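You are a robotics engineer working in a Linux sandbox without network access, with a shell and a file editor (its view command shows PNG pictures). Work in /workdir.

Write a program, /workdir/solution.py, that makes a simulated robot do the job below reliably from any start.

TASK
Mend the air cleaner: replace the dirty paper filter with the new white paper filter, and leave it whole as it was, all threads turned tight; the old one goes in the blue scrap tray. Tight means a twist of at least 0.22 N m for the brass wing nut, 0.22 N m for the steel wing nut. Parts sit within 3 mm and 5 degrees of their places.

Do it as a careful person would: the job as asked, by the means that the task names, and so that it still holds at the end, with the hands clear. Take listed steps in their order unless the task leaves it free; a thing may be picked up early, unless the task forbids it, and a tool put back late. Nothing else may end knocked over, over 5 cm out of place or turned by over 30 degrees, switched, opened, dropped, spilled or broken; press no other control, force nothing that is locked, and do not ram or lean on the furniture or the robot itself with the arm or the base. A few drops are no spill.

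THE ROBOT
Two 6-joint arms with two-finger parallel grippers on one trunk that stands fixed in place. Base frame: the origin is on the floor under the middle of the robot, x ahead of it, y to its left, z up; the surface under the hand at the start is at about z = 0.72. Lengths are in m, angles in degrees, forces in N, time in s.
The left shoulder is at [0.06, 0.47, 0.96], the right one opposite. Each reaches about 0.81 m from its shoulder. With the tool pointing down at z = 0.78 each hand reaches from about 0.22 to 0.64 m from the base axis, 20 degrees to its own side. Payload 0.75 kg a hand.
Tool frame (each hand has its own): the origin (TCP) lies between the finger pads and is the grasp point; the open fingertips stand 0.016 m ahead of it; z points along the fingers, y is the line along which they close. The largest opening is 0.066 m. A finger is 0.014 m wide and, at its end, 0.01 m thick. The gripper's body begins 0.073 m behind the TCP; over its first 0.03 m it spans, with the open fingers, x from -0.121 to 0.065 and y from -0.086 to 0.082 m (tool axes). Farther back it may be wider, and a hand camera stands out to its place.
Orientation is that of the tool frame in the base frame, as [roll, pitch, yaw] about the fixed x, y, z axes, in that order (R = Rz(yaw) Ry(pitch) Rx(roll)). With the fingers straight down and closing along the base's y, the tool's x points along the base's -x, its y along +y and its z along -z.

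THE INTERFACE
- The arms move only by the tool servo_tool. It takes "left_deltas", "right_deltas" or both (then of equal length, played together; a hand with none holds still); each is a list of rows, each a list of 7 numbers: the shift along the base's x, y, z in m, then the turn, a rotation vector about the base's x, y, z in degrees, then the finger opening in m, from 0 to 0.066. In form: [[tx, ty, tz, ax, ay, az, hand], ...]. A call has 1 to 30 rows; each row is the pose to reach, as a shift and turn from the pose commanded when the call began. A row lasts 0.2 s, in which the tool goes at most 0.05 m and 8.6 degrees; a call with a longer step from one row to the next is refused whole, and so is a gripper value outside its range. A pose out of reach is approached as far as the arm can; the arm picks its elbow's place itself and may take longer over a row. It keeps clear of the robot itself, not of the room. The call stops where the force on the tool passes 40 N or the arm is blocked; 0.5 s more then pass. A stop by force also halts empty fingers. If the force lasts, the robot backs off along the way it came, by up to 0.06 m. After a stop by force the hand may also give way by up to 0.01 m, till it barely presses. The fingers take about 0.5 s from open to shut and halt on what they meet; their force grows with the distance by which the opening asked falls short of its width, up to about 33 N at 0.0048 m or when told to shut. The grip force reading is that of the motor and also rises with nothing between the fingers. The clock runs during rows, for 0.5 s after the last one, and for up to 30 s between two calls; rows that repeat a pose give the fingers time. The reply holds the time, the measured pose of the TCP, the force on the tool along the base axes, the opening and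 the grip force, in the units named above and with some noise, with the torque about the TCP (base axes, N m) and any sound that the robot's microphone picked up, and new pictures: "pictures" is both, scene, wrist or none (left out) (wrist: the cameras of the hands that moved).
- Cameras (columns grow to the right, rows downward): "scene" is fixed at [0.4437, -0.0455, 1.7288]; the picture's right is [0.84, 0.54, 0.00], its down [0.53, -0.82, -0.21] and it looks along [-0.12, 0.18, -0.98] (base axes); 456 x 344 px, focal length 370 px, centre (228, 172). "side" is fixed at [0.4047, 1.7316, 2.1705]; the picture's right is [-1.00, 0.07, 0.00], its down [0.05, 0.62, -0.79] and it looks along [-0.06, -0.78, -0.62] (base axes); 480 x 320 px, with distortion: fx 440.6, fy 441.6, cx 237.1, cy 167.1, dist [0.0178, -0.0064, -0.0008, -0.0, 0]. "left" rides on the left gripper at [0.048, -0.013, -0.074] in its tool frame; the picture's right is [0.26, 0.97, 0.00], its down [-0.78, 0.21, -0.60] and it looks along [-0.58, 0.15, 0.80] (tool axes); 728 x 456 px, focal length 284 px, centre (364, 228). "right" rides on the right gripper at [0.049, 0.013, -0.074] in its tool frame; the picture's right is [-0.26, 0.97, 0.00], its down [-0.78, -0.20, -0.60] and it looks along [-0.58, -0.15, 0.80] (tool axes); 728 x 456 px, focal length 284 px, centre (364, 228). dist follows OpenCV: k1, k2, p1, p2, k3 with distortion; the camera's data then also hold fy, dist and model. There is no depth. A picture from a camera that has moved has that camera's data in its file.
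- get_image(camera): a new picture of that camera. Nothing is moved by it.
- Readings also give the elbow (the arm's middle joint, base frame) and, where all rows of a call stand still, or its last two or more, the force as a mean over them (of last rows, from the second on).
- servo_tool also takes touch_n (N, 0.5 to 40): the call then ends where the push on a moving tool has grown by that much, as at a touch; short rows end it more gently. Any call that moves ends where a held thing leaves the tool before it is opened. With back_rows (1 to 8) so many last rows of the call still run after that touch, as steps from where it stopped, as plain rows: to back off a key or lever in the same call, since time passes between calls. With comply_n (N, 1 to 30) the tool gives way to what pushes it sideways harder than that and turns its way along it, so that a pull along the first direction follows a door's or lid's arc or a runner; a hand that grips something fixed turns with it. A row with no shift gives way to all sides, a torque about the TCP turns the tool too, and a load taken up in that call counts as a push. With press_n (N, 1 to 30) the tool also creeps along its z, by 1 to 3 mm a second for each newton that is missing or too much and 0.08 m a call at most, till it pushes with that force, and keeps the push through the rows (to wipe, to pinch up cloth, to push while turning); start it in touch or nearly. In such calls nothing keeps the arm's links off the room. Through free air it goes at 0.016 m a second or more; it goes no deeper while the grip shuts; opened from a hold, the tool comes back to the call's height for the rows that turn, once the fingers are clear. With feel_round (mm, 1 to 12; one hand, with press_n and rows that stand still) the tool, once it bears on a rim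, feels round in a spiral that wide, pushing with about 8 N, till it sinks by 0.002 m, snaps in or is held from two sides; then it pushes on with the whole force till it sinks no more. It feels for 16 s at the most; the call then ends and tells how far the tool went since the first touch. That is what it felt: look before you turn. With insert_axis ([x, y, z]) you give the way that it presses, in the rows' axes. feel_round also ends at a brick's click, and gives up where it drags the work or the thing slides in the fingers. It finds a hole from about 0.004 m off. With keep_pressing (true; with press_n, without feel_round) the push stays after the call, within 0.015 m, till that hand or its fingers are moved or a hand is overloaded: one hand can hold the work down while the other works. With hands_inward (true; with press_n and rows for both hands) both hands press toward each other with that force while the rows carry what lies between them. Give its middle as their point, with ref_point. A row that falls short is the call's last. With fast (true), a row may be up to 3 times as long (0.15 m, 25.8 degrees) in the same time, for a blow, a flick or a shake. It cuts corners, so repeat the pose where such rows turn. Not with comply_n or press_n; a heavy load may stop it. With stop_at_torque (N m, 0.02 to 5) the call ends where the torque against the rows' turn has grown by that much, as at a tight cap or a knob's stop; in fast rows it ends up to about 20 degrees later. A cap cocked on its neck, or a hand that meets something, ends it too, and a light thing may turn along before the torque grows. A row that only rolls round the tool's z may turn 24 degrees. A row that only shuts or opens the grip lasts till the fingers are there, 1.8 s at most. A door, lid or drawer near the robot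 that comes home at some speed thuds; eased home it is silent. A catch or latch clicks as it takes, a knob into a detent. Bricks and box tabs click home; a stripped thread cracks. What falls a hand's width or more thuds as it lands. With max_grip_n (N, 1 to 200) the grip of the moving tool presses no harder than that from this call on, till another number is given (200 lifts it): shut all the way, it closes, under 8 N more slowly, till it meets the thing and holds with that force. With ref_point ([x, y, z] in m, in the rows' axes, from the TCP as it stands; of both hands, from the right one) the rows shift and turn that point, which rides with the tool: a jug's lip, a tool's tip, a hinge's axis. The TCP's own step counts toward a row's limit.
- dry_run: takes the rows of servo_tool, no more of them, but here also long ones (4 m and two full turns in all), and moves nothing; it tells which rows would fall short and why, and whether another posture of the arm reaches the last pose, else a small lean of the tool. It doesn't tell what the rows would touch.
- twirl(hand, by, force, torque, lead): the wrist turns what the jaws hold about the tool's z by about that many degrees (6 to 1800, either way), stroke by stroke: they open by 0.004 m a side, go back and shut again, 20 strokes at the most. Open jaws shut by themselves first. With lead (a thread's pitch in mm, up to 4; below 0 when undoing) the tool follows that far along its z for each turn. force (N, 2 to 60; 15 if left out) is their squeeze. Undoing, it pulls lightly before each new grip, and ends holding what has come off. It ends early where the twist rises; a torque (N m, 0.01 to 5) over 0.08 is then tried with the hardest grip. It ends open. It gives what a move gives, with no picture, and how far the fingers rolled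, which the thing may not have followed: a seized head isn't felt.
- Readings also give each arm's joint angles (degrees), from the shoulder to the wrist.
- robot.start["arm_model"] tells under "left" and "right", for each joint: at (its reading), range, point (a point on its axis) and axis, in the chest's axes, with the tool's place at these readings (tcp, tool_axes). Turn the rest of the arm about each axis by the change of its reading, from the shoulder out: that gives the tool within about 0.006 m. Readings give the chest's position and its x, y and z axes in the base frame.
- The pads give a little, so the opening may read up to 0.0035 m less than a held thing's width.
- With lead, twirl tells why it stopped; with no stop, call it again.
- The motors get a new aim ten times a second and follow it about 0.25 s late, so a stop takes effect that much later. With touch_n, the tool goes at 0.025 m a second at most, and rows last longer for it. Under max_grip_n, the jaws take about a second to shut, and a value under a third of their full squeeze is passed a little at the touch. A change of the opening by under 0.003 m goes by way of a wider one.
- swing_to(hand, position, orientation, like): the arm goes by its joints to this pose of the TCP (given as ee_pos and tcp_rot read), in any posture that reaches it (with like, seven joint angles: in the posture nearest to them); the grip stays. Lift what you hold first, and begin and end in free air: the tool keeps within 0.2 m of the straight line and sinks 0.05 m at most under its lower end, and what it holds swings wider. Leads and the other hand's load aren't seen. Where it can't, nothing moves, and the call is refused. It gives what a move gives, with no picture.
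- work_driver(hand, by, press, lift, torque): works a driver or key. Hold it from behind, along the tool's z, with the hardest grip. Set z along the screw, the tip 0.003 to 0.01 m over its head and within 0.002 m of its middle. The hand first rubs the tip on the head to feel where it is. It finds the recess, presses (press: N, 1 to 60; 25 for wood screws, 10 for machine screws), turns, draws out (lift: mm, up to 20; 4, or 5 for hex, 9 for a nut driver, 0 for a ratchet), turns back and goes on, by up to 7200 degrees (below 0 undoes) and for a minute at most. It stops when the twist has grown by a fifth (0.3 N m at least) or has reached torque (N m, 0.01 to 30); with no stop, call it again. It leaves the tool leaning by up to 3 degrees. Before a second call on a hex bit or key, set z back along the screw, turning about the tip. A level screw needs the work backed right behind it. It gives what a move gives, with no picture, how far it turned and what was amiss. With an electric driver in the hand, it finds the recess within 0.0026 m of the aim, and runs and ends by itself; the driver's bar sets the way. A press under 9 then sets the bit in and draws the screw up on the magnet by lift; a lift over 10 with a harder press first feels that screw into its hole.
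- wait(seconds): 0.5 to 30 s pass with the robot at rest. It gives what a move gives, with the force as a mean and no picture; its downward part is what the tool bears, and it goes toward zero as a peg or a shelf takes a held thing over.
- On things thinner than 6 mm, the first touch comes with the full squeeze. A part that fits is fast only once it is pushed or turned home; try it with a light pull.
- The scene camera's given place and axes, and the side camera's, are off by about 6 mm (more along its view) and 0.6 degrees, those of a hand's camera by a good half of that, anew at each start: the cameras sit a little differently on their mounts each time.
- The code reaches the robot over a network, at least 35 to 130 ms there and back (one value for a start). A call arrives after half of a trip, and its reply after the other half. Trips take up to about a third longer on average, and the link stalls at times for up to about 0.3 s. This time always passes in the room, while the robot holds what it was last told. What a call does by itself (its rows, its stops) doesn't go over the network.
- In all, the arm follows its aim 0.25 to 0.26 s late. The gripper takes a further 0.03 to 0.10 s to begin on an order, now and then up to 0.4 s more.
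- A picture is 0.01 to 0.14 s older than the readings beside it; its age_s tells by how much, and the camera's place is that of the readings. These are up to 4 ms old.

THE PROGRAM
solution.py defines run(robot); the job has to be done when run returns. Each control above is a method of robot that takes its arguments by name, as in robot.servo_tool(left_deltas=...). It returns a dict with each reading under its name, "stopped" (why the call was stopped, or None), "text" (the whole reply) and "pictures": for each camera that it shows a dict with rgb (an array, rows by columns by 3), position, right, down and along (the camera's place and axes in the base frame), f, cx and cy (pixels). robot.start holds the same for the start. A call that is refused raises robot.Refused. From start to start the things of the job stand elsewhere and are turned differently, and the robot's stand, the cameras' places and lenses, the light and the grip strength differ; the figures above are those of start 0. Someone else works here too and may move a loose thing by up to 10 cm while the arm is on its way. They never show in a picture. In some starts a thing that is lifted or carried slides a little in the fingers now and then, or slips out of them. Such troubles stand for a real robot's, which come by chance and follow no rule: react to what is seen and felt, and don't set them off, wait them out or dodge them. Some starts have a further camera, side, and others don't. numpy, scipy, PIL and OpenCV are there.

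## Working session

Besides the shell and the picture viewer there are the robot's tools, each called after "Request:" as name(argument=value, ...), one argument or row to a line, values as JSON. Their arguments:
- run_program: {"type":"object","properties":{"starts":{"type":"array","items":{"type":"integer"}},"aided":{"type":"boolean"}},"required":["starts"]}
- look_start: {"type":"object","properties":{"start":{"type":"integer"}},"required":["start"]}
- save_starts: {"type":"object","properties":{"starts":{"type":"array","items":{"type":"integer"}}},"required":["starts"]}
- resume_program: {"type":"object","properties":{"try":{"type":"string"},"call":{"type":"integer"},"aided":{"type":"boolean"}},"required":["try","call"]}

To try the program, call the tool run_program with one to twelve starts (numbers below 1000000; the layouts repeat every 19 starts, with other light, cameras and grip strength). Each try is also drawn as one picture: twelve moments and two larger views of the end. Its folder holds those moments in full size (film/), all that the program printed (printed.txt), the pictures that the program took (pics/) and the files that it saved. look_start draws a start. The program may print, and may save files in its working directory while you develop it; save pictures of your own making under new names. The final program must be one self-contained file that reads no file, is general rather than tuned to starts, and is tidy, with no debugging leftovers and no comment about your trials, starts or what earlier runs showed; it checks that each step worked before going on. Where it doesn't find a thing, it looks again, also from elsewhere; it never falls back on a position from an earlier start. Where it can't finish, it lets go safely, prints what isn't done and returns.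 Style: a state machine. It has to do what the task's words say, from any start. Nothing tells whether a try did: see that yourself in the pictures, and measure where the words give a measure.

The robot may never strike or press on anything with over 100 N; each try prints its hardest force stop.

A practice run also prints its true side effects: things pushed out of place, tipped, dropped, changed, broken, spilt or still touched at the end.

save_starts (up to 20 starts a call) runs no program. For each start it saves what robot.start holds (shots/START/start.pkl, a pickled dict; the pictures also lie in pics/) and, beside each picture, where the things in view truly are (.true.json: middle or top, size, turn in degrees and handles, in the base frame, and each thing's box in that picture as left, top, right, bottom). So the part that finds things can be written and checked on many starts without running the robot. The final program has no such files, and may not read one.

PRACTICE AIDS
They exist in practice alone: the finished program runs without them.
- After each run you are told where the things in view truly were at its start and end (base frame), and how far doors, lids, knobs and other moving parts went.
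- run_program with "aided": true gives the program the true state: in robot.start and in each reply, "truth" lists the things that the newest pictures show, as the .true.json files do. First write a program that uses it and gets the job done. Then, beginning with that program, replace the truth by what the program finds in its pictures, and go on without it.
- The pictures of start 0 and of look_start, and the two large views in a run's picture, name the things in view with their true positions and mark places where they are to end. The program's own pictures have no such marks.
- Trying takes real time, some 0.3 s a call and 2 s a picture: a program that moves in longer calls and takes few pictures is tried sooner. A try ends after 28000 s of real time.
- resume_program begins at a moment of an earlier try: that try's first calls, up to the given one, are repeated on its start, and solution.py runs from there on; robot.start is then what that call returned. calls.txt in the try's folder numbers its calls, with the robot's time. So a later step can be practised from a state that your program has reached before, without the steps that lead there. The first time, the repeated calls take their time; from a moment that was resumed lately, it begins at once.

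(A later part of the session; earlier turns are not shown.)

```bash
cd /workdir && cat src/f_arm.py src/g_eye.py
```

```text
# ---------------------------------------------------------------- arms

WAIST, SHOULDER, ELBOW, FOREARM, WRIST, ROLL = range(6)
WIDE = 0.066
FINGERS_DOWN = np.diag([-1.0, 1.0, -1.0])
STRETCH = 0.59  # the farthest that a wrist is taken from its shoulder in free moves
USUAL_LAG = np.array([[-0.17, -2.2, -0.9, -0.13, -0.33, -0.25], [0.14, -0.1, 0.0, 0.13, 0.22, 0.22]])
LAG_SPREAD = np.array([0.4, 1.3, 0.8, 0.5, 0.6, 0.5])


class Trouble(Exception):
    """A step did not do what it should."""


class Link:
    """The robot, with its newest readings."""

    def __init__(self, robot):
        self.robot = robot
        self.readings = dict(robot.start)

    def call(self, name, **arguments):
        try:
            reply = getattr(self.robot, name)(**arguments)
        except self.robot.Refused as refusal:
            raise Trouble(f"the robot refused {name}: {refusal}") from refusal
        self.readings.update(reply)
        return reply


class Chain:
    """An arm's six joints. Angles are in degrees, and a rising roll turns a nut tight."""

    def __init__(self, start, side):
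        model = start["arm_model"][side]
        points = np.array([*model["point"], model["tcp"]]) + start["chest position"]
        self.shoulder = points[1]
        self.upper, self.fore, self.hand = np.linalg.norm(points[[3, 5, 7]] - points[[1, 3, 5]], axis=1)
        crank = model["at"][3] - angle_between(points[3] - points[1], points[5] - points[3])
        self.low, self.high = np.array(model["range"])[[0, 1, 3, 4, 5, 6]].T + [0, crank, -crank, 0, 0, 0]

    def forward(self, angles):
        upper = about_z(angles[WAIST]) @ about_y(angles[SHOULDER])
        fore = upper @ about_y(angles[ELBOW])
        hand = fore @ about_z(angles[FOREARM]) @ about_y(angles[WRIST]) @ about_z(angles[ROLL])
        return Pose(self.shoulder + (self.upper * upper + self.fore * fore + self.hand * hand)[:, 2], hand)

    def inverse(self, pose):
        wrist = self.wrist(pose)
        elbow = np.arccos(np.clip((wrist @ wrist - self.upper ** 2 - self.fore ** 2) / (2 * self.upper * self.fore),
                                  -1, 1))
        shoulder = angle_between(wrist, UP) - bearing([self.upper + self.fore * np.cos(elbow),
                                                       self.fore * np.sin(elbow)])
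        hand = (about_z(bearing(wrist)) @ about_y(shoulder + np.degrees(elbow))).T @ pose.rot
        return np.array([bearing(wrist), shoulder, np.degrees(elbow), bearing(hand[:, 2]),
                         angle_between(hand[:, 2], UP), bearing([-hand[2, 0], hand[2, 1]])])

    def wrist(self, pose):
        return pose.pos - self.hand * pose.axis - self.shoulder

    def azimuth(self, point):
        return bearing(point - self.shoulder)

    def reaches(self, pose, stretch=STRETCH):
        if not 0.2 < np.linalg.norm(self.wrist(pose)) <= stretch:
            return False
        angles = self.inverse(pose)
        return bool(np.all((angles > self.low + 4) & (angles < self.high - 4)))

    def eased(self, pose, stretch=STRETCH):
        """The pose, leant just enough to bring the wrist within reach."""
        hinge = np.radians(unit(np.cross(pose.axis, pose.pos - self.shoulder)))
        for lean in np.arange(0, 60, 0.5):
            leant = Pose(pose.pos, turn(hinge * lean) @ pose.rot)
            if np.linalg.norm(self.wrist(leant)) <= stretch:
                return leant
        return pose


class Arm:
    """One arm. Each joint trails its command by an amount that depends on the way it is going: `lag` holds that
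    for both ways and is learnt from the readings. `sag` is the hand's tilt that the readings don't show.
    After a call that ended early the arm is `adrift`: its command is known only roughly."""

    def __init__(self, link, side):
        self.link, self.side = link, side
        self.chain = Chain(link.robot.start, side)
        self.lag = USUAL_LAG.copy()
        self.way = np.ones(6, int)
        self.sag = np.zeros(3)
        self.command = self.meant = self.angles
        self.opening = WIDE
        self.adrift = True

    def read(self, name):
        return self.link.readings[f"{self.side}_{name}"]

    @property
    def angles(self):
        rot = Rotation.from_euler("xyz", self.read("tcp_rot"), degrees=True).as_matrix()
        return self.chain.inverse(Pose(self.read("ee_pos"), rot))

    @property
    def pose(self):
        return self.pose_at(self.angles)

    @property
    def twist(self):
        """The torque with which the hand turns clockwise."""
        return float(-self.pose.axis @ self.read("moment"))

    def sagged(self, pose, share=1.0):
        return Pose(pose.pos, turn(about_z(self.chain.azimuth(pose.pos)) @ self.sag * share) @ pose.rot)

    def pose_at(self, angles):
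        return self.sagged(self.chain.forward(angles))

    def level(self, seen_up):
        """Learns the sag from the direction in which an upright thing seems to stand."""
        self.sag = self.sag + about_z(-self.chain.azimuth(self.pose.pos)) @ turn_vector(tilt_onto(seen_up, UP))

    def send(self, rows, **options):
        """Plays rows. Returns whether a stop on torque ended them; any other early end is trouble."""
        reply = self.link.call("servo_tool", **{f"{self.side}_deltas": np.array(rows, float).tolist()},
                               pictures="none", **options)
        if reply["stopped"] or "as far as the arm can" in reply["text"]:
            self.meant, self.adrift = self.angles, True
            if "torque grew" not in str(reply["stopped"]):
                self.command = self.meant
                raise Trouble(f"the {self.side} arm stopped: {reply['stopped'] or 'out of reach'}")
            self.command = np.r_[self.command[:ROLL], self.meant[ROLL]]
        return bool(reply["stopped"])

    def play(self, commands, hold=1):
        commands = list(commands) + [commands[-1]] * hold
        for batch in np.array_split(commands, (len(commands) + 20) // 21):
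            first = self.chain.forward(self.command)
            aims = [self.chain.forward(command) for command in batch]
            self.send([[*(aim.pos - first.pos), *np.degrees(turn_vector(aim.rot @ first.rot.T)), self.opening]
                       for aim in aims])
            self.command = batch[-1]

    def follow(self, path, learn=True):
        """Takes the joints along a list of angles."""
        commands, asked = [self.command], np.zeros(6, bool)
        for angles in path:
            going = np.abs(angles - self.meant) > 0.02
            self.way = np.where(going, angles > self.meant, self.way).astype(int)
            self.meant = np.where(going, angles, self.meant)
            asked |= going
            commands += self.rows_between(commands[-1], np.where(going, angles + self.lag[self.way, range(6)],
                                                                 commands[-1]))
        self.play(commands[1:])
        if learn:
            self.lag[self.way, range(6)] += 0.3 * asked * (not self.adrift) * np.clip(self.meant - self.angles, -1, 1)
            self.lag = np.sort(np.clip(self.lag, USUAL_LAG - LAG_SPREAD, USUAL_LAG + LAG_SPREAD), axis=0)
            self.meant = self.angles

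    def rows_between(self, a, b):
        start, end = self.chain.forward(a), self.chain.forward(b)
        count = int(max(np.linalg.norm(end.pos - start.pos) / 0.047,
                        np.degrees(np.linalg.norm(turn_vector(end.rot @ start.rot.T))) / 8.3)) + 1
        return list(np.linspace(a, b, count + 1)[1:])

    def move(self, *goals, step=0.03, learn=True):
        """Takes the tool along straight lines through the goals."""
        path = [self.meant]
        for goal in goals:
            goal = self.chain.eased(self.sagged(goal, -1), 0.601)
            start, first, last = self.chain.forward(path[-1]), path[-1], self.chain.inverse(goal)
            if not self.chain.reaches(goal, 0.602):
                raise Trouble(f"the {self.side} arm cannot reach {np.round(goal.pos, 3)}")
            swing = turn_vector(tilt_onto(start.axis, goal.axis))
            count = int(max(np.linalg.norm(goal.pos - start.pos) / step,
                            np.degrees(np.linalg.norm(swing)) / 5, abs(last[ROLL] - first[ROLL]) / 6.5)) + 1
            for share in np.linspace(0, 1, count + 1)[1:]:
                angles = self.chain.inverse(Pose(start.pos + (goal.pos - start.pos) * share,
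                                                 turn(swing * share) @ start.rot))
                angles[ROLL] = first[ROLL] + (last[ROLL] - first[ROLL]) * share
                path.append(angles)
        self.follow(path[1:], learn)

    def swing(self, goal):
        """Goes to a pose in free air, after which the command is known exactly."""
        self.link.call("swing_to", hand=self.side, position=goal.pos.tolist(), like=list(self.read("joint angles")),
                       orientation=Rotation.from_matrix(goal.rot).as_euler("xyz", degrees=True).tolist())
        self.command, self.meant, self.adrift = self.chain.inverse(goal), self.angles, False

    def steps_to(self, point, target):
        """The turns of shoulder, forearm and wrist that bring a point of the tool onto a target close by,
        and how far each of them moves it."""
        angles = self.angles
        here = self.pose_at(angles).at(point)
        joints = np.eye(6)[[SHOULDER, FOREARM, WRIST]]
        motions = np.array([self.pose_at(angles + 0.1 * joint).at(point) - here for joint in joints]) / 0.1
        steps = np.linalg.solve(motions.T, target - here)
        return joints * steps[:, None], np.abs(steps) * np.linalg.norm(motions, axis=1)

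    def trim(self, point, target, across, along=np.inf):
        """Brings a point of the tool onto a target; without `along`, onto the shoulder's arc through it."""
        for _ in range(10):
            steps, sizes = self.steps_to(point, target)
            wrong = sizes > [along, across, across]
            if not wrong.any():
                return
            self.meant = self.angles
            self.follow([self.meant + np.clip(wrong @ steps, -2, 2)])

    def dip(self, point, rise):
        """Raises or lowers a point of the tool a little by the shoulder alone, which cannot stray sideways."""
        self.meant = self.angles
        step = self.steps_to(point, self.pose.at(point) + UP * rise)[0][0]
        self.follow([self.meant + step * share for share in (0.33, 0.67, 1)], learn=False)

    def slide(self, goal, step, push=8.0):
        """Goes straight up or down to a pose, step by step. Returns False if the tool meets something on the way.
        The push at which it gives up includes the joints' friction, which is higher on the way up."""
        start = self.pose_at(self.meant).pos
        way = unit(goal.pos - start)
        push += 7 * (way[2] > 0)
        for pos in np.linspace(start, goal.pos, int(np.linalg.norm(goal.pos - start) / step) + 2)[1:]:
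            before = self.pose.pos
            self.move(Pose(pos, goal.rot), learn=False)
            force, slowed = -way[2] * self.read("contact_force")[2], (self.pose.pos - before) @ way < 0.5 * step
            if force > (push if slowed else push + 5) or (pos - self.pose.pos) @ way > 0.02:
                return False
        return True

    def relax(self):
        """Stops pushing, wherever the tool is."""
        self.meant = self.angles
        self.play(self.rows_between(self.command, self.meant + self.lag.mean(0)), hold=0)

    def grip(self, opening, force=200.0):
        self.opening = opening
        self.send([[0, 0, 0, 0, 0, 0, opening]] * 2, max_grip_n=force)
        return self.read("width")

    def spin(self, rows, shift=np.zeros(3), **options):
        """Plays rows of (roll, share of the shift, opening). Returns whether a stop on torque ended them."""
        aim = self.chain.forward(self.command)
        roll, share, self.opening = rows[-1]
        if self.send([[*(shift * share), *(aim.axis * roll), opening] for roll, share, opening in rows], **options):
            return True
        self.command = self.chain.inverse(aim.shifted(shift * share)) + np.eye(6)[ROLL] * roll
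        self.meant = self.angles
        return False


PAD = np.array([0, 0, 0.008])  # where the finger pads bear, in the tool's frame


def grasp_pose(point, heading, lean, spin=0.0):
    """The tool with its pads at a point. Its camera looks toward the heading, and a positive lean brings
    the camera over the point."""
    rot = about_z(heading) @ about_y(lean) @ about_z(spin) @ FINGERS_DOWN
    return Pose(point - rot @ PAD, rot)


class Hand(Arm):
    """An arm with its camera, whose place on the hand is measured from where the fingers show,
    and with the part that it holds."""

    def __init__(self, link, side):
        super().__init__(link, side)
        self.outward = 1 if side == "left" else -1
        self.mount = self.pose.inverse() @ View(link.robot.start["pictures"][side]).camera
        self.calibrated = self.levelled = self.resting = False
        self.part = self.hold = None

    def look(self):
        view = View(self.link.call("get_image", camera=self.side)["pictures"][self.side])
        view.camera = self.pose @ self.mount
        if not self.calibrated and self.part is None:
            fingers = find_fingers(view, self.pose, self.read("width"))
            if fingers is not None:
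                self.mount, self.calibrated = fingers.inverse() @ view.camera, True
                view.camera = self.pose @ self.mount
        view.blind = finger_mask(view, self.pose, self.read("width"))
        return view

    @property
    def held(self):
        return self.pose @ self.hold

    def grips(self, part):
        return -0.004 < self.read("width") - part.width < 0.005

    @property
    def has_part(self):
        """Whether the fingers still hold their part; a nut that has slid down is held by its wings."""
        return self.part is not None and (self.grips(self.part) or self.part.pitch and 0.0018 < self.read("width") < 0.0042)

    def carrying(self, point, rot):
        """The tool's pose, turned nearly as given, in which the held part stands upright on a point."""
        rot = tilt_onto(rot @ self.hold.axis, UP) @ rot
        return Pose(point - rot @ self.hold.pos, rot)

    def play(self, commands, hold=1):
        super().play(commands, hold)
        if self.part and self.opening == 0 and not self.has_part:
            raise Trouble(f"the {self.part.name} has slipped out of the fingers")

    def hold_fits(self, view):
        """Fits of the held part: first as it was held, then as it may have slid and swung between the pads.
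        A swing has to fit clearly better to count."""
        part, pivot = self.part, UP * self.part.pad
        for across, swing in [(0.004, 0)] + [(0.012, swing) for swing in (0, -5, 5, -11, 11, -19, 19)]:
            guess = self.held.turned(turn(self.pose.rot[:, 1] * np.radians(swing)), self.pose.at(PAD))
            if not part.is_round:
                near = sight_shifts(view, guess.at(pivot), across / 2, across / 2, 0.002)
                guess = best_yaw(view, part.shape, guess, near)
            for pose, support in locate(view, part.shape, guess, pivot, across, 3 if part.is_round else 1.5):
                yield pose, support - 0.1 * bool(swing)

    def see_hold(self, view):
        """Measures how the part lies in the fingers."""
        pose, support = best_of(self.hold_fits(view), 0.84)
        if not self.has_part or support < 0.45:
            raise Trouble(f"the {self.part.name} is not in the fingers as it should be")
        self.hold = self.pose.inverse() @ pose

    def raised(self, pose, height):
        return self.chain.eased(pose.shifted(UP * max(height - pose.pos[2], 0)))

    def go(self, goal):
        """Goes to a pose by way of a height at which the hand and its load clear everything."""
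        height = BENCH_Z + STUD_TOP + 0.025 + (np.linalg.norm(self.hold.pos) if self.part else 0.03)
        self.resting = False
        if self.adrift:
            self.move(self.raised(self.pose, height), learn=False)
            self.swing(self.chain.forward(self.command))
        if np.linalg.norm((goal.pos - self.pose.pos)[:2]) < 0.025:
            return self.move(goal)
        return self.move(*(self.raised(pose, height) for pose in (self.pose, goal) if pose.pos[2] < height - 0.005), goal)

    def rest(self):
        if not self.resting:
            if self.pose.pos[2] < 1.0:
                self.move(self.raised(self.pose, 1.02))
            self.swing(Pose([0.28, 0.55 * self.outward, 1.05], FINGERS_DOWN))
            self.resting = True
```

```bash
cd /workdir && cat src/h_world.py src/i_plan.py
```

```text
# ---------------------------------------------------------------- the cleaner and the bench

TAKING_ORDER = (STEEL_NUT, COVER, SLEEVE, BRASS_NUT, OLD_FILTER)
FITTING_ORDER = (NEW_FILTER, BRASS_NUT, SLEEVE, COVER, STEEL_NUT)


class Cleaner:
    """Where the cleaner stands, and the poses of the parts on it in its own frame."""

    def __init__(self):
        self.pose = None
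        self.parts = {part: Pose(UP * part.seat) for part in reversed(TAKING_ORDER)}

    @property
    def showing(self):
        return [part for part in self.parts if COVER not in self.parts or part in (COVER, STEEL_NUT)]

    def shape(self, parts):
        return sum((part.shape.placed(self.parts[part]) for part in parts), Shape())

    @property
    def thing(self):
        """The cleaner as it looks now."""
        top = next((part for part in (COVER, OLD_FILTER, NEW_FILTER) if part in self.parts), None)
        if top is None:
            return BASE
        paints = [(radius, z + top.seat, *rest) for radius, z, *rest in top.paints] + BASE.paints[1:]
        return Thing(BASE.name, BASE.shape + self.shape(self.showing), BASE.radius, top.seat + top.height,
                     top.rings, paints, is_round=False)

    def place_of(self, part):
        return self.pose @ self.parts[part]

    def seats(self, part):
        pos = self.parts[part].pos
        return np.linalg.norm(pos[:2]) < 0.0026 and abs(pos[2] - part.seat) < 0.002

    def find(self, view, across, tilt, least):
        """The cleaner's pose in a hand camera's picture, or None if it has less than the least support."""
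        thing = self.thing
        firm, top = set(thing.shape.names) - {"wings", "foam"}, UP * thing.height
        for rings in (None, thing.rings) if tilt < 3 else (thing.rings,):
            pose, support = best_of(locate(view, thing.shape, self.pose, top, across, max(tilt, 3 * bool(rings)),
                                           firm, rings), 0.8)
            if support > least:
                view = view.behind(self.shape(self.showing), pose)
                kept, turned = (fit(view, BASE.shape, start, top, 0.0006, (0.3, 0.3, 1), (2, 2))
                                for start in (pose, best_yaw(view, BASE.shape, pose, NO_SHIFT, ["plate"], 3)))
                return turned[0] if turned[1] > kept[1] + 0.1 else kept[0]
        return None

    def inspect(self, hand, across=0.015):
        """Measures the cleaner, its parts and the held part in a new picture. Returns the picture if it shows
        the cleaner."""
        view = hand.look()
        if hand.part:
            hand.see_hold(view.behind(self.thing.shape, self.pose))
            view = view.behind(hand.part.shape, hand.held)
        pose = self.find(view, *((across, 1.5) if hand.levelled else (0.055, 7)), 0.8 if hand.part is COVER else 0.6)
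        if pose is None:
            return None
        for part in self.showing:
            self.see_part(view, pose, part, self.parts[part].pos[2] + span(0.003, 0.001))
        seen = hand.pose.inverse() @ pose
        hand.level(pose.axis)
        self.pose, hand.levelled, view.camera = hand.pose @ seen, True, hand.pose @ hand.mount
        return view

    def see_part(self, view, base, part, heights):
        """Measures a part on the stud, near one of some heights. Returns whether it is there."""
        view = view.behind(BASE.shape + self.shape([other for other in self.showing if other is not part]), base)
        guess, pivot, slack = base @ Pose(UP * np.mean(heights)), UP * part.pad, 0.003 if part.is_round else 0.0005
        shifts = grid(span(slack, 0.0006), span(slack, 0.0006), heights - np.mean(heights)) @ base.rot.T
        if part.is_round:
            starts = likely_poses(view, part.shape, guess, shifts, 0.0012, count=5)
        else:
            starts = [best_yaw(view, part.shape, guess, shifts, step=6)]
        pose, support = best_of(fit(view, part.shape, start, pivot, (0.001, 0.001, 0.002), (0.3, 0.3, 5), (3, 2, 2))
                                for start in starts)
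        seen = support > 0.58 and part.painted(view, pose, NO_SHIFT, 1)[0][0]
        if seen:
            self.parts[part] = base.inverse() @ pose
        return seen

    def bears(self, hand, part):
        """Looks whether a part is on the stud, and where."""
        self.parts[part] = Pose(UP * part.seat)
        view = self.inspect(hand)
        if view is None or not self.see_part(view, self.pose, part, np.arange(part.seat, STUD_TOP, 0.0012)):
            del self.parts[part]
        return part in self.parts


def hand_outline(opening):
    """Points on the low parts of a hand, in the tool's frame."""
    finger = [(x * side, (opening / 2 + out) * flank, z)
              for x, out, z in ((0.007, 0, 0.016), (0.007, 0.01, 0.016), (0.015, 0.02, -0.02), (0.025, 0.037, -0.032),
                                (0.025, 0.06, -0.05)) for side in (-1, 1) for flank in (-1, 1)]
    return np.vstack([finger, grid(np.linspace(-0.121, 0.065, 9), np.linspace(-0.086, 0.086, 9), [-0.063])])


class Bench:
    """A map of the bench: where it is bare, how high the rest may be, and which parts stand on it."""

    CELL = 0.005
    XS, YS = np.arange(0.1, 0.85, CELL), np.arange(-0.8, 0.8, CELL)

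    def __init__(self):
        self.cells = grid(self.XS, self.YS, [BENCH_Z]).reshape(len(self.XS), len(self.YS), 3)
        self.bare = self.blue = self.heights = self.room = None
        self.standing = {}

    def draw(self, views, cleaner):
        """Makes the map from pictures."""
        bare, glare, other, self.blue = np.zeros((4, *self.cells.shape[:2]), bool)
        beside = np.abs(self.distance_to(cleaner.pos) - 0.14) < 0.03
        for view in views:
            pixels = view.project(self.cells)
            r, g, b = np.moveaxis(view.sample(pixels), -1, 0)
            seen = view.clear(pixels) & (unit(view.camera.pos - self.cells)[..., 2] > 0.55)
            wood = seen & wooden(r, g, b)
            if (known := wood & (beside | bare)).any():
                wood &= g > 0.75 * np.percentile(g[known], 60)
                bare |= wood & ~glaring(r, g, b)
                glare |= wood
                other |= seen & ~wood
            self.blue |= seen & blue(r, g, b)
        patches = cv2.connectedComponents(cv2.medianBlur((bare | glare & ~other).astype(np.uint8), 3))[1]
        self.bare = patches == np.argmax(np.bincount(patches.ravel(), minlength=2)[1:]) + 1
        taken = (np.cumsum(self.bare, axis=0) > 0) & ~self.bare
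        for part, pose in self.standing.items():
            taken &= self.distance_to(pose.pos) > part.radius + 0.03
        bulky = cv2.morphologyEx((taken & ~self.blue & (self.distance_to(cleaner.pos) > 0.16)).astype(np.uint8),
                                 cv2.MORPH_OPEN, np.ones((17, 17), np.uint8))
        heights = np.where(bulky, 0.25, np.where(self.blue, 0.038, np.where(taken, 0.055, -0.005)))
        self.heights = cv2.dilate(heights.astype(np.float32), cv2.getStructuringElement(cv2.MORPH_ELLIPSE, (5, 5)))
        self.room = cv2.distanceTransform(self.bare.astype(np.uint8), cv2.DIST_L2, 5) * self.CELL

    def shun(self, spot):
        self.room = np.minimum(self.room, self.distance_to(spot))

    def distance_to(self, point):
        return np.linalg.norm(self.cells[..., :2] - point[:2], axis=-1)

    def admits(self, hand, tool, part, cleaner=None, margin=0.02):
        """Whether a hand, open for a part, is clear of the robot's deck and the things on the bench in a pose."""
        points = tool.at(hand_outline(part.opening))
        wrist = hand.chain.wrist(tool) + hand.chain.shoulder
        if np.any((points[:, 0] < 0.15) & (points[:, 2] < 0.915)) or (wrist[0] < 0.275 and wrist[2] < 0.98):
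            return False
        rows, cols = np.round((points[:, :2] - [self.XS[0], self.YS[0]]) / self.CELL).astype(int).T
        floor = self.heights[rows.clip(0, len(self.XS) - 1), cols.clip(0, len(self.YS) - 1)]
        posts = [(pose, other) for other, pose in self.standing.items() if other is not part]
        for pose, thing in posts + ([(cleaner, BASE)] if cleaner else []):
            near = np.linalg.norm(points[:, :2] - pose.pos[:2], axis=1) < thing.radius + margin
            floor = np.maximum(floor, np.where(near, thing.height + 0.008, -1))
        return bool(np.all(points[:, 2] > BENCH_Z + floor))

    def spots(self, part, cleaner, kept_free):
        """Bare places for a part, best first: near the cleaner, with room round them, and out of the way of
        the points that are kept free."""
        room = self.room.copy()
        for other, pose in self.standing.items():
            if other is not part:
                room = np.minimum(room, self.distance_to(pose.pos) - other.radius - 0.02)
        for point in kept_free[kept_free[:, 2] < BENCH_Z + part.height + 0.01]:
            room = np.minimum(room, self.distance_to(point))
        spare = (room - part.radius)[::3, ::3]
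        cost = self.distance_to(cleaner.pos)[::3, ::3] - 4 * np.minimum(spare, 0.05)
        good = spare > 0.014
        return self.cells[::3, ::3][good][np.argsort(cost[good])]


# ---------------------------------------------------------------- choosing a hand and its postures

@dataclass
class Stop:
    """A place at which a hand takes or leaves a part: a spot on the bench, or the cleaner."""
    heading: float
    spot: np.ndarray = None


@dataclass
class Plan:
    """How one hand carries a part from one stop to another."""
    hand: Hand
    lean: float
    take: Stop
    leave: Stop


class Planner:
    """Finds hands, leans, headings and spots that are within reach and clear of everything."""

    def __init__(self, hands, cleaner, bench):
        self.hands, self.cleaner, self.bench = hands, cleaner, bench

    def at_cleaner(self, part):
        """The hands and leans in which a part can be held from its seat to above the stud, best first,
        each with its stop."""
        if part.pitch:
            postures, stretch = [(-lean, 0) for lean in (0, 2, 4, 6, 8, 10)], 0.595
        else:
            postures = [(lean, 180 + twist) for lean in (20, 28, 35, 40) for twist in (-25, 25, -45, 45, -65, 65)]
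            postures, stretch = postures + [(0, twist) for twist in (0, -30, 30, -60, 60, -90, 90)], STRETCH
        foot, found = self.cleaner.pose.pos, {}
        for lean, twist in postures:
            for hand in sorted(self.hands, key=lambda hand: np.linalg.norm(foot - hand.chain.shoulder)):
                heading = hand.chain.azimuth(foot) + twist
                low, high = (grasp_pose(foot + UP * (z + part.pad), heading, lean)
                             for z in (part.seat, STUD_TOP + (0.004 if part.pitch else 0.012)))
                if all(hand.chain.reaches(pose, stretch) for pose in (low, high)) and \
                        (part.pitch or self.bench.admits(hand, low, part)):
                    found.setdefault((hand, lean), Stop(heading))
        return found

    def at_bench(self, hand, lean, part, spots, yaw=None, margin=0.02):
        """The first of some spots at which a hand can hold a part, along its wings if their yaw is given."""
        near = np.linalg.norm((spots - hand.chain.shoulder)[:, :2], axis=1) < 0.58 + abs(lean) / 300
        for spot in spots[near][:120]:
            usual = hand.chain.azimuth(spot) + (155 if lean > 0 else 0)
            if yaw is None:
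                headings = sorted(usual + span(165, 15), key=lambda heading: abs(heading - usual))
            else:
                ends = sorted((yaw, yaw + 180), key=lambda heading: abs(wrap(heading - usual)))
                headings = [end + twist for twist in (0, -8, 8, -16, 16) for end in ends]
            for heading in headings:
                low = grasp_pose(spot + UP * part.pad, heading, lean)
                if all(hand.chain.reaches(low.shifted(UP * z), 0.6 - margin) for z in (-0.01, 0.06)) and \
                        abs(hand.chain.inverse(low)[ROLL]) < 160 and \
                        self.bench.admits(hand, low, part, self.cleaner.pose, margin):
                    return Stop(heading, spot)
        return None

    def where_it_stands(self, hand, lean, part):
        pose = self.bench.standing[part]
        spots, yaw = np.array([[*pose.pos[:2], BENCH_Z]]), None if part.is_round else pose.yaw
        return self.at_bench(hand, lean, part, spots, yaw) or self.at_bench(hand, lean, part, spots, yaw, 0.008)

    def takes(self, part):
        """The hands and leans in which a part can be taken from where it is, best first, each with its stop."""
        if part in self.cleaner.parts:
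            return self.at_cleaner(part)
        pose = self.bench.standing[part]
        spots, yaw = np.array([[*pose.pos[:2], BENCH_Z]]), None if part.is_round else pose.yaw
        postures = [*self.at_cleaner(part), *((hand, lean) for lean in (20, 0, 30, -20, -35) for hand in self.hands)]
        found = {}
        for margin in (0.02, 0.008):
            for hand, lean in postures:
                if stop := self.at_bench(hand, lean, part, spots, yaw, margin):
                    found.setdefault((hand, lean), stop)
        return found

    def to_cleaner(self, part):
        leaves = self.at_cleaner(part)
        return next((Plan(*posture, take, leaves[posture]) for posture, take in self.takes(part).items()
                     if posture in leaves), None)

    def to_bench(self, part, spots):
        return next((Plan(*posture, take, leave) for posture, take in self.takes(part).items()
                     if (leave := self.at_bench(*posture, part, spots))), None)

    def to_takers(self, part, spots, takers):
        """A way to one of the spots at which one of some hands, each with its lean, can take a part on."""
        good = [any(self.at_bench(*posture, part, spot[None]) for posture in takers) for spot in spots[:100]]
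        return self.to_bench(part, spots[:100][good])
```

```bash
cd /workdir && cat src/j_job.py
```

```text
# ---------------------------------------------------------------- the job

TIGHT_TWIST = 0.45  # N m beyond the wrist's own friction
MOST_TROUBLES = 6  # with any one part


class State(Enum):
    SURVEY = auto()
    CHOOSE = auto()
    GRASP = auto()
    UNSCREW = auto()
    LIFT_OFF = auto()
    SET_DOWN = auto()
    PICK_UP = auto()
    PUT_ON = auto()
    TIGHTEN = auto()
    CHECK = auto()
    RECOVER = auto()
    LEAVE = auto()
    END = auto()


class Job:
    """The state machine. Each state is a method that returns the next state or raises Trouble."""

    def __init__(self, robot):
        self.link = Link(robot)
        self.hands = [Hand(self.link, side) for side in ("left", "right")]
        self.cleaner, self.bench = Cleaner(), Bench()
        self.planner = Planner(self.hands, self.cleaner, self.bench)
        self.tray = self.part = self.plan = self.scene_shift = None
        self.finished = set()  # the parts that are where they are to end
        self.troubles = Counter()
        self.surveyed = False
        self.state = self.failed = State.SURVEY

    @property
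    def hand(self):
        return self.plan.hand

    @property
    def fitting(self):
        return OLD_FILTER in self.finished

    def step(self):
        try:
            self.state = getattr(self, self.state.name.lower())()
        except Trouble as trouble:
            print(f"{self.state.name}: {trouble}")
            self.troubles[self.part] += 1
            self.surveyed = False
            if self.state is not State.RECOVER:
                self.failed = self.state
            self.state = State.LEAVE if self.troubles[self.part] > MOST_TROUBLES else State.RECOVER

    # ------------------------------------------------------------ looking round and choosing

    def survey(self):
        """Finds the cleaner, the tray and the loose parts, and maps the bench."""
        for hand in self.hands:
            hand.rest()
        self.surveyed = True
        scene = View(self.link.call("get_image", camera="scene")["pictures"]["scene"])
        middle = Pose([0.45, 0, BENCH_Z])
        if self.scene_shift is None:
            rough = find_standing(scene, self.cleaner.thing, middle, 0.42)
            if rough is None:
                raise Trouble("the cleaner is not to be seen")
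            self.cleaner.pose = Pose(rough.pos, about_z(rough.yaw))
        lost = self.part if self.part not in (None, *self.cleaner.parts, *self.bench.standing) else None
        views = []
        for hand in reversed(self.hands):
            self.use(hand)
            for ahead, aside in ((-0.03, 0.14), (0.06, 0.3)):
                point = self.cleaner.pose.pos + [ahead, aside * hand.outward, 0.3]
                hand.go(hand.chain.eased(grasp_pose(point, 0, 0)))
                if ahead < 0 and lost and self.cleaner.bears(hand, lost):
                    return State.CHOOSE
                views.append(self.inspect(hand) if ahead < 0 else hand.look())
        if self.scene_shift is None:
            self.scene_shift = (self.cleaner.pose.pos - rough.pos) * [1, 1, 0]
        scene.camera = scene.camera.shifted(self.scene_shift)
        if not self.fitting:
            self.tray = self.seek([scene] + views, TRAY, self.tray)
        for part in (NEW_FILTER, *TAKING_ORDER):
            if part not in self.cleaner.parts and part not in self.finished:
                self.bench.standing[part] = self.seek(views + [scene], part, self.bench.standing.get(part))
        self.bench.draw([scene] + views, self.cleaner.pose)
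        return State.CHOOSE

    def seek(self, views, thing, known):
        """Finds a thing on the bench, first where it was and then anywhere."""
        for centre, reach in ([(known.pos, 0.025)] if known else []) + [(self.cleaner.pose.pos, 0.45)]:
            for view in views:
                pose = find_standing(view, thing, Pose([*centre[:2], BENCH_Z]), reach, 0.006)
                if pose is not None:
                    return Pose([*pose.pos[:2], BENCH_Z], about_z(pose.yaw))
        raise Trouble(f"the {thing.name} is not to be seen")

    def choose(self):
        """Picks the next part, the hand for it and its way."""
        on = self.cleaner.parts
        if not self.surveyed:
            return State.SURVEY
        if self.fitting:
            self.part = next((part for part in FITTING_ORDER if part not in self.finished), None)
        else:
            self.part = next((part for part in TAKING_ORDER if part in on), OLD_FILTER)
        if self.part is None:
            return State.LEAVE
        if self.fitting and self.part in on and self.cleaner.seats(self.part) and \
                (self.part.is_round or self.failed is State.CHECK):
            return State.CHECK
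        self.plan = self.plan_for(self.part) or self.plan_round_about(self.part)
        if self.plan is None:
            raise Trouble(f"no hand can take the {self.part.name} to its next place")
        return State.GRASP if self.part in on else State.PICK_UP

    def spots_for(self, part):
        if part is OLD_FILTER:
            return self.tray.at(grid([0, -0.012, 0.012], [0, -0.012, 0.012], [0.004]))
        return self.bench.spots(part, self.cleaner.pose, self.kept_free())

    def plan_for(self, part):
        """The direct way for a part, if there is one."""
        if part is NEW_FILTER or self.fitting:
            return self.planner.to_cleaner(part)
        return self.planner.to_bench(part, self.spots_for(part))

    def plan_round_about(self, part):
        """A way to a spot from which the other hand, or the same in another posture, can take a part on."""
        takers = list(self.planner.at_cleaner(part))
        if part is OLD_FILTER:
            takers = [(hand, lean) for hand in self.hands for lean in (20, 30, 0)
                      if self.planner.at_bench(hand, lean, part, self.spots_for(part))]
        return self.planner.to_takers(part, self.bench.spots(part, self.cleaner.pose, self.kept_free()), takers)

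    def kept_free(self):
        """Points that the hands will need for the two filters while the other parts stand on the bench."""
        points = np.zeros((0, 3))
        for part in (OLD_FILTER, NEW_FILTER):
            plan = part not in self.finished and part is not self.part and self.plan_for(part)
            for stop in (plan.take, plan.leave) if plan else ():
                if stop.spot is not None:
                    tool = grasp_pose(stop.spot + UP * part.pad, stop.heading, plan.lean)
                    points = np.vstack([points, tool.at(hand_outline(WIDE))])
        return points

    def use(self, hand):
        for other in self.hands:
            if other is not hand:
                other.rest()

    def inspect(self, hand):
        """Looks at the cleaner, and farther round its place if it isn't there."""
        view = self.cleaner.inspect(hand)
        if view is None:
            found = find_standing(hand.look(), self.cleaner.thing, self.cleaner.pose, 0.13, 0.008)
            if found is not None:
                self.cleaner.pose = found
                view = self.cleaner.inspect(hand)
        if view is None:
            raise Trouble("the cleaner is not where it was")
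        return view

    def see_on_cleaner(self):
        self.inspect(self.hand)
        part, pose = self.part, self.cleaner.parts[self.part]
        if part.pitch:
            pose = Pose(UP * np.clip(pose.pos[2] - 0.001, part.seat, part.seat + part.travel), about_z(pose.yaw))
        return self.cleaner.pose @ pose

    def see_on_bench(self):
        view, known = self.hand.look(), self.bench.standing[self.part]
        for reach in (0.025, 0.13):
            pose = find_standing(view, self.part, Pose(known.pos), reach, 0.006)
            if pose is not None:
                self.bench.standing[self.part] = pose
                return pose
        raise Trouble(f"the {self.part.name} is not where it was")

    # ------------------------------------------------------------ taking hold

    def take_hold(self, pose, see):
        """Closes in on a part, looking again on the way down, and grips it."""
        hand, part = self.hand, self.part
        self.use(hand)
        hand.opening = part.opening
        above = part.height - part.pad + 0.014 if part.is_round else 0.012
        heights = [max(0.07, BENCH_Z + STUD_TOP + 0.03 - pose.pos[2] - part.pad) if part in self.cleaner.parts
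                   else 0.09, above + 0.02, above]
        for height in heights + [above] * 3:
            goal = self.grasp_at(pose)
            hand.go(hand.chain.eased(goal.shifted(UP * height), 0.595))
            before, pose = pose, see()
            if np.linalg.norm(pose.pos - before.pos) > 0.025:
                raise Trouble(f"the {part.name} has been moved")
            if height == above and np.linalg.norm(pose.pos - before.pos) < 0.004:
                break
        else:
            raise Trouble(f"the {part.name} is seen at a new place each time")
        point = pose.at(UP * part.pad)
        hand.trim(PAD, point + UP * (hand.pose.at(PAD) - point)[2], 0.001)
        hand.slide(Pose(point - hand.pose.rot @ PAD, hand.pose.rot), 0.008)
        if (hand.pose.at(PAD) - point)[2] > 0.005:
            raise Trouble(f"the fingers do not get down beside the {part.name}")
        hand.trim(PAD, point, 0.0006, 0.002 if part.is_round else 0.0011)
        hand.grip(0, part.squeeze)
        self.correct_grip()
        hand.part, hand.hold = part, hand.pose.inverse() @ pose
        hand.hold.pos[1] = 0
        hand.relax()

    def correct_grip(self):
        """Takes a nut anew, higher or lower, where the fingers have closed on what is under it or over it."""
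        hand, part = self.hand, self.part
        for _ in range(0 if part.is_round else 3):
            if hand.grips(part):
                break
            target = hand.pose.at(PAD) + UP * np.copysign(0.0025, hand.read("width") - part.width)
            hand.grip(part.opening)
            hand.trim(PAD, target, 0.0008, 0.001)
            hand.grip(0, part.squeeze)
        if not hand.grips(part):
            raise Trouble(f"the fingers did not close on the {part.name} as they should")

    def grasp_at(self, pose):
        heading = self.plan.take.heading
        spin = 0 if self.part.is_round else wrap(pose.yaw - heading, 180)
        if self.plan.take.spot is not None:
            spin -= np.clip(spin, -16, 16)
        return grasp_pose(pose.at(UP * self.part.pad), heading, self.plan.lean, spin)

    def carry_on(self):
        self.hand.see_hold(self.hand.look())
        return State.PUT_ON if self.plan.leave.spot is None else State.SET_DOWN

    def grasp(self):
        """Grips the uppermost part on the cleaner."""
        self.take_hold(self.cleaner.place_of(self.part), self.see_on_cleaner)
        del self.cleaner.parts[self.part]
        if self.part.is_round:
            return State.LIFT_OFF
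        return State.TIGHTEN if self.fitting and self.failed is not State.CHECK else State.UNSCREW

    def pick_up(self):
        hand, part = self.hand, self.part
        self.take_hold(self.bench.standing[part], self.see_on_bench)
        del self.bench.standing[part]
        hand.move(hand.pose.shifted(UP * 0.03), step=0.01)
        return self.carry_on()

    def let_go(self):
        """Opens the fingers and draws them off upward. Returns where the part was left."""
        hand = self.hand
        pose, hand.part = hand.part and hand.held, None
        hand.relax()
        hand.grip(self.part.opening)
        hand.move(hand.raised(hand.pose, min(hand.pose.pos[2] + 0.035, 1.0)), step=0.008)
        return pose

    # ------------------------------------------------------------ nuts

    def regrip(self, roll, rise):
        """Takes the nut, which has risen so far from its seat, anew half a turn further back. The hand is kept
        on its axis, and takes it the deeper the more room there is under it."""
        hand, nut = self.hand, self.part
        height = self.cleaner.pose.pos[2] + nut.seat + nut.pad + 0.7 * np.clip(rise, 0, nut.travel)
        middle = hand.chain.forward(hand.command - hand.lag.mean(0)).pos
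        shift = 0.3 * (hand.pose.pos - middle) * [1, 1, 0]
        shift[2] = np.clip(0.5 * (height - hand.pose.at(PAD)[2]), -0.0015, 0.0015)
        rows = [(1.04 * roll * share, 0, nut.opening) for share in np.linspace(0, 1, 10)]
        hand.spin(rows + [(roll, 1, nut.opening)] * 2 + [(roll, 1, 0)], shift, max_grip_n=nut.squeeze)
        self.correct_grip()

    def turn_to(self, roll, pace, torque):
        """Turns the held nut till the last joint is at an angle. Returns whether a stop on torque ended that."""
        change = roll - self.hand.command[ROLL]
        shares = np.linspace(0, 1, int(abs(change) / pace) + 2)[1:]
        return self.hand.spin([(change * share, 0, 0) for share in shares], stop_at_torque=torque)

    def unscrew(self):
        """Turns a nut off its thread, slowly at first and wherever it runs stiffly."""
        hand, nut = self.hand, self.part
        rises = np.arange(min(self.height - nut.seat, nut.travel), nut.travel + 1.6 * nut.pitch, nut.pitch / 2)
        for stroke, rise in enumerate(rises):
            if stroke:
                self.regrip(180, rise)
            end = 0 if rise == rises[-1] else -90
            if (stroke < 2 or self.turn_to(end, 22, 0.25)) and self.turn_to(end, 8, 0.8):
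                raise Trouble(f"the {nut.name} jams")
        hand.hold = hand.pose.inverse() @ self.cleaner.pose @ Pose(UP * (nut.seat + nut.travel))
        hand.hold.pos[:2] = 0
        return State.LIFT_OFF

    def tighten(self):
        """Runs the held nut down its thread and turns it tight."""
        hand, nut = self.hand, self.part
        rise, friction = min(self.height - nut.seat, nut.travel), []
        for _ in range(int(2 * nut.travel / nut.pitch) + 8):
            stopped = self.turn_to(90, 9, 0.1)
            idle = float(np.clip(np.median(friction or [0.1]), 0.03, 0.2))
            if (stopped or hand.twist > idle + 0.12) and self.creep(idle):
                break
            friction.append(hand.twist)
            if hand.command[ROLL] > 70:
                rise -= nut.pitch / 2
                self.regrip(-180, rise)
        else:
            raise Trouble(f"the {nut.name} does not come tight")
        hand.grip(nut.opening)
        self.let_go()
        return State.CHECK

    def creep(self, idle):
        """Turns on in small steps till the twist is high enough. Returns False if the nut still runs freely."""
        hand, free = self.hand, 0
        while free < 3 and hand.command[ROLL] < 165:
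            missing = idle + TIGHT_TWIST - hand.twist
            if missing < 0:
                return True
            free = free + 1 if hand.twist < idle + 0.05 else 0
            hand.spin([(min(0.8 + 7 * missing, 3.5), 0, 0)] * 2)
        return False

    # ------------------------------------------------------------ along the stud

    def on_axis(self, height, offset=(0, 0)):
        """The point for the held part's origin at a height on the cleaner."""
        filter_on = self.part is SLEEVE and (self.cleaner.parts.get(OLD_FILTER) or self.cleaner.parts.get(NEW_FILTER))
        middle = filter_on.pos[:2] if filter_on else np.zeros(2)
        return self.cleaner.pose.at([*(middle + offset), height])

    @property
    def height(self):
        """How high the held part's origin is on the cleaner."""
        return self.hand.held.pos[2] - self.cleaner.pose.pos[2]

    def slide_to(self, height, step=0.007):
        return self.hand.slide(self.hand.carrying(self.on_axis(height), self.hand.pose.rot), step)

    def pass_gate(self, gate, mouth, way):
        """Takes the held part up (way 1) or down (-1) through the place where it fits closely."""
        hand, part = self.hand, self.part
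        round_about = 1.3 * part.play * circle(1.0, 0, 6)[0][[0, 2, 4, 1, 3, 5], :2]
        for offset in np.vstack([np.zeros((3, 2)), round_about]):
            hand.move(hand.carrying(self.on_axis(gate - way * 0.0045, offset), hand.pose.rot), step=0.005)
            self.cleaner.inspect(hand, 0.006)
            point = hand.hold.at(UP * mouth)
            hand.trim(point, self.on_axis(gate + mouth, offset), min(0.0005, 0.35 * part.play))
            hand.dip(point, gate + way * 0.008 - self.height)
            if way * (self.height - gate) > 0.003:
                return
        raise Trouble(f"the {part.name} does not pass along the stud")

    def lift_off(self):
        """Lifts the held part off the stud."""
        hand, part = self.hand, self.part
        self.cleaner.inspect(hand, 0.006)
        if part is SLEEVE and self.height + part.height < part.gate:
            self.pass_gate(part.gate - part.height - 0.002, part.height, 1)
        if not self.slide_to(STUD_TOP + 0.012):
            raise Trouble(f"the {part.name} does not come off")
        return self.carry_on()

    def put_on(self):
        """Takes the held part down the stud to its seat, or a nut to the start of its thread."""
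        hand, part, plan = self.hand, self.part, self.plan
        rot = grasp_pose(np.zeros(3), plan.leave.heading, plan.lean).rot
        if part.is_round:
            aside = unit(rot[:, 1] * [1, 1, 0]) * 0.11
            aside *= np.sign(aside @ (hand.chain.shoulder - self.cleaner.pose.pos))
            hand.go(hand.chain.eased(hand.carrying(self.on_axis(STUD_TOP + 0.025) + aside, rot)))
            self.inspect(hand)
        hand.go(hand.chain.eased(hand.carrying(self.on_axis(STUD_TOP + 0.025), rot), 0.595))
        if part.is_round:
            self.cleaner.inspect(hand, 0.008)
        else:
            self.inspect(hand)
        hand.move(hand.carrying(self.on_axis(STUD_TOP + 0.01), rot), step=0.01)
        for height in [h for h in (0.155, 0.125, part.gate + 0.008) if part.gate + 0.007 < h < STUD_TOP]:
            if not self.slide_to(height):
                raise Trouble(f"the {part.name} meets something over the cleaner")
            self.cleaner.inspect(hand, 0.008)
        self.pass_gate(part.gate, part.mouth, -1)
        rest = part.seat + part.travel
        if self.height < rest + 0.012 or self.slide_to(rest + 0.01):
            self.slide_to(rest - 0.007, 0.004)
        if self.height > rest + (0.0045 if part.pitch else 0.014):
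            raise Trouble(f"the {part.name} does not go down to its seat")
        if part.pitch:
            hand.relax()
            return State.TIGHTEN
        self.let_go()
        return State.CHECK

    def check(self):
        """Sees that the part just fitted sits where it belongs."""
        hand = next(hand for hand in self.hands if not hand.resting)
        if not (self.cleaner.bears(hand, self.part) and self.cleaner.seats(self.part)):
            raise Trouble(f"the {self.part.name} is not on its seat")
        self.finished.add(self.part)
        return State.CHOOSE

    # ------------------------------------------------------------ on the bench

    def set_down(self):
        """Stands the held part on its spot, the dirty filter in the tray."""
        hand, part, spot = self.hand, self.part, self.plan.leave.spot
        scrap = part is OLD_FILTER and np.linalg.norm(spot - self.tray.pos) < 0.025
        rot = grasp_pose(np.zeros(3), self.plan.leave.heading, self.plan.lean).rot
        hand.go(hand.carrying(spot + UP * 0.055, rot))
        view = hand.look()
        hand.see_hold(view)
        if scrap:
            tray = find_tray(view.behind(part.shape, hand.held), self.tray, 0.03)
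            if tray is None:
                raise Trouble("the tray is not where it was")
            spot = spot + (tray.pos - self.tray.pos) * [1, 1, 0]
        hand.move(hand.carrying(spot + UP * 0.04, rot))
        if not hand.slide(hand.carrying(spot + UP * 0.012, rot), 0.01):
            raise Trouble(f"something is in the way of the {part.name}")
        if hand.slide(hand.carrying(spot - UP * 0.02, rot), 0.003):
            raise Trouble(f"nothing bears the {part.name}")
        self.bench.standing[part] = self.let_go()
        pose = self.see_on_bench()
        if scrap:
            if hand.look().behind(part.shape, pose).share(pose.at(circle(0.036, 0.002)[0]), NO_SHIFT, blue)[0] < 0.7:
                raise Trouble(f"the {part.name} is not in the tray")
            self.finished.add(part)
        return State.CHOOSE

    # ------------------------------------------------------------ trouble and the end

    def recover(self):
        """Gets the hand out of trouble. A part that it still holds is tried again or put down; else all is looked
        at anew."""
        hand = self.plan and self.hand
        if hand and hand.has_part:
            on_stud = np.linalg.norm((hand.held.pos - self.cleaner.pose.pos)[:2]) < 0.015 and self.height < STUD_TOP
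            if self.failed is State.PUT_ON and (not on_stud or self.slide_to(STUD_TOP + 0.012)):
                return State.PUT_ON if self.troubles[self.part] % 2 else self.find_other_spot()
            if not on_stud:
                return self.find_other_spot()
            if self.part.is_round:
                self.slide_to(self.part.seat - 0.007)
        if hand and not hand.resting:
            self.let_go()
        return State.SURVEY

    def find_other_spot(self):
        if self.plan.leave.spot is not None:
            self.bench.shun(self.plan.leave.spot)
        spots = self.bench.spots(self.part, self.cleaner.pose, self.kept_free())
        leave = self.planner.at_bench(self.hand, self.plan.lean, self.part, spots)
        if leave is None:
            raise Trouble(f"there is no room for the {self.part.name}")
        self.plan.leave = leave
        return State.SET_DOWN

    def leave(self):
        """Puts down whatever is still held, takes the hands away and tells what isn't done."""
        for hand in self.hands:
            with suppress(Trouble):
                if not (hand.has_part and hand.slide(hand.pose.shifted(UP * (BENCH_Z - 0.02 - hand.held.pos[2])), 0.008)):
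                    hand.part = None
                    hand.grip(WIDE)
                    hand.rest()
        missing = [part.name for part in (OLD_FILTER, *FITTING_ORDER) if part not in self.finished]
        print("not done: " + ", ".join(missing) if missing else "the air cleaner is mended")
        return State.END


def run(robot):
    job = Job(robot)
    while job.state is not State.END:
        job.step()
```

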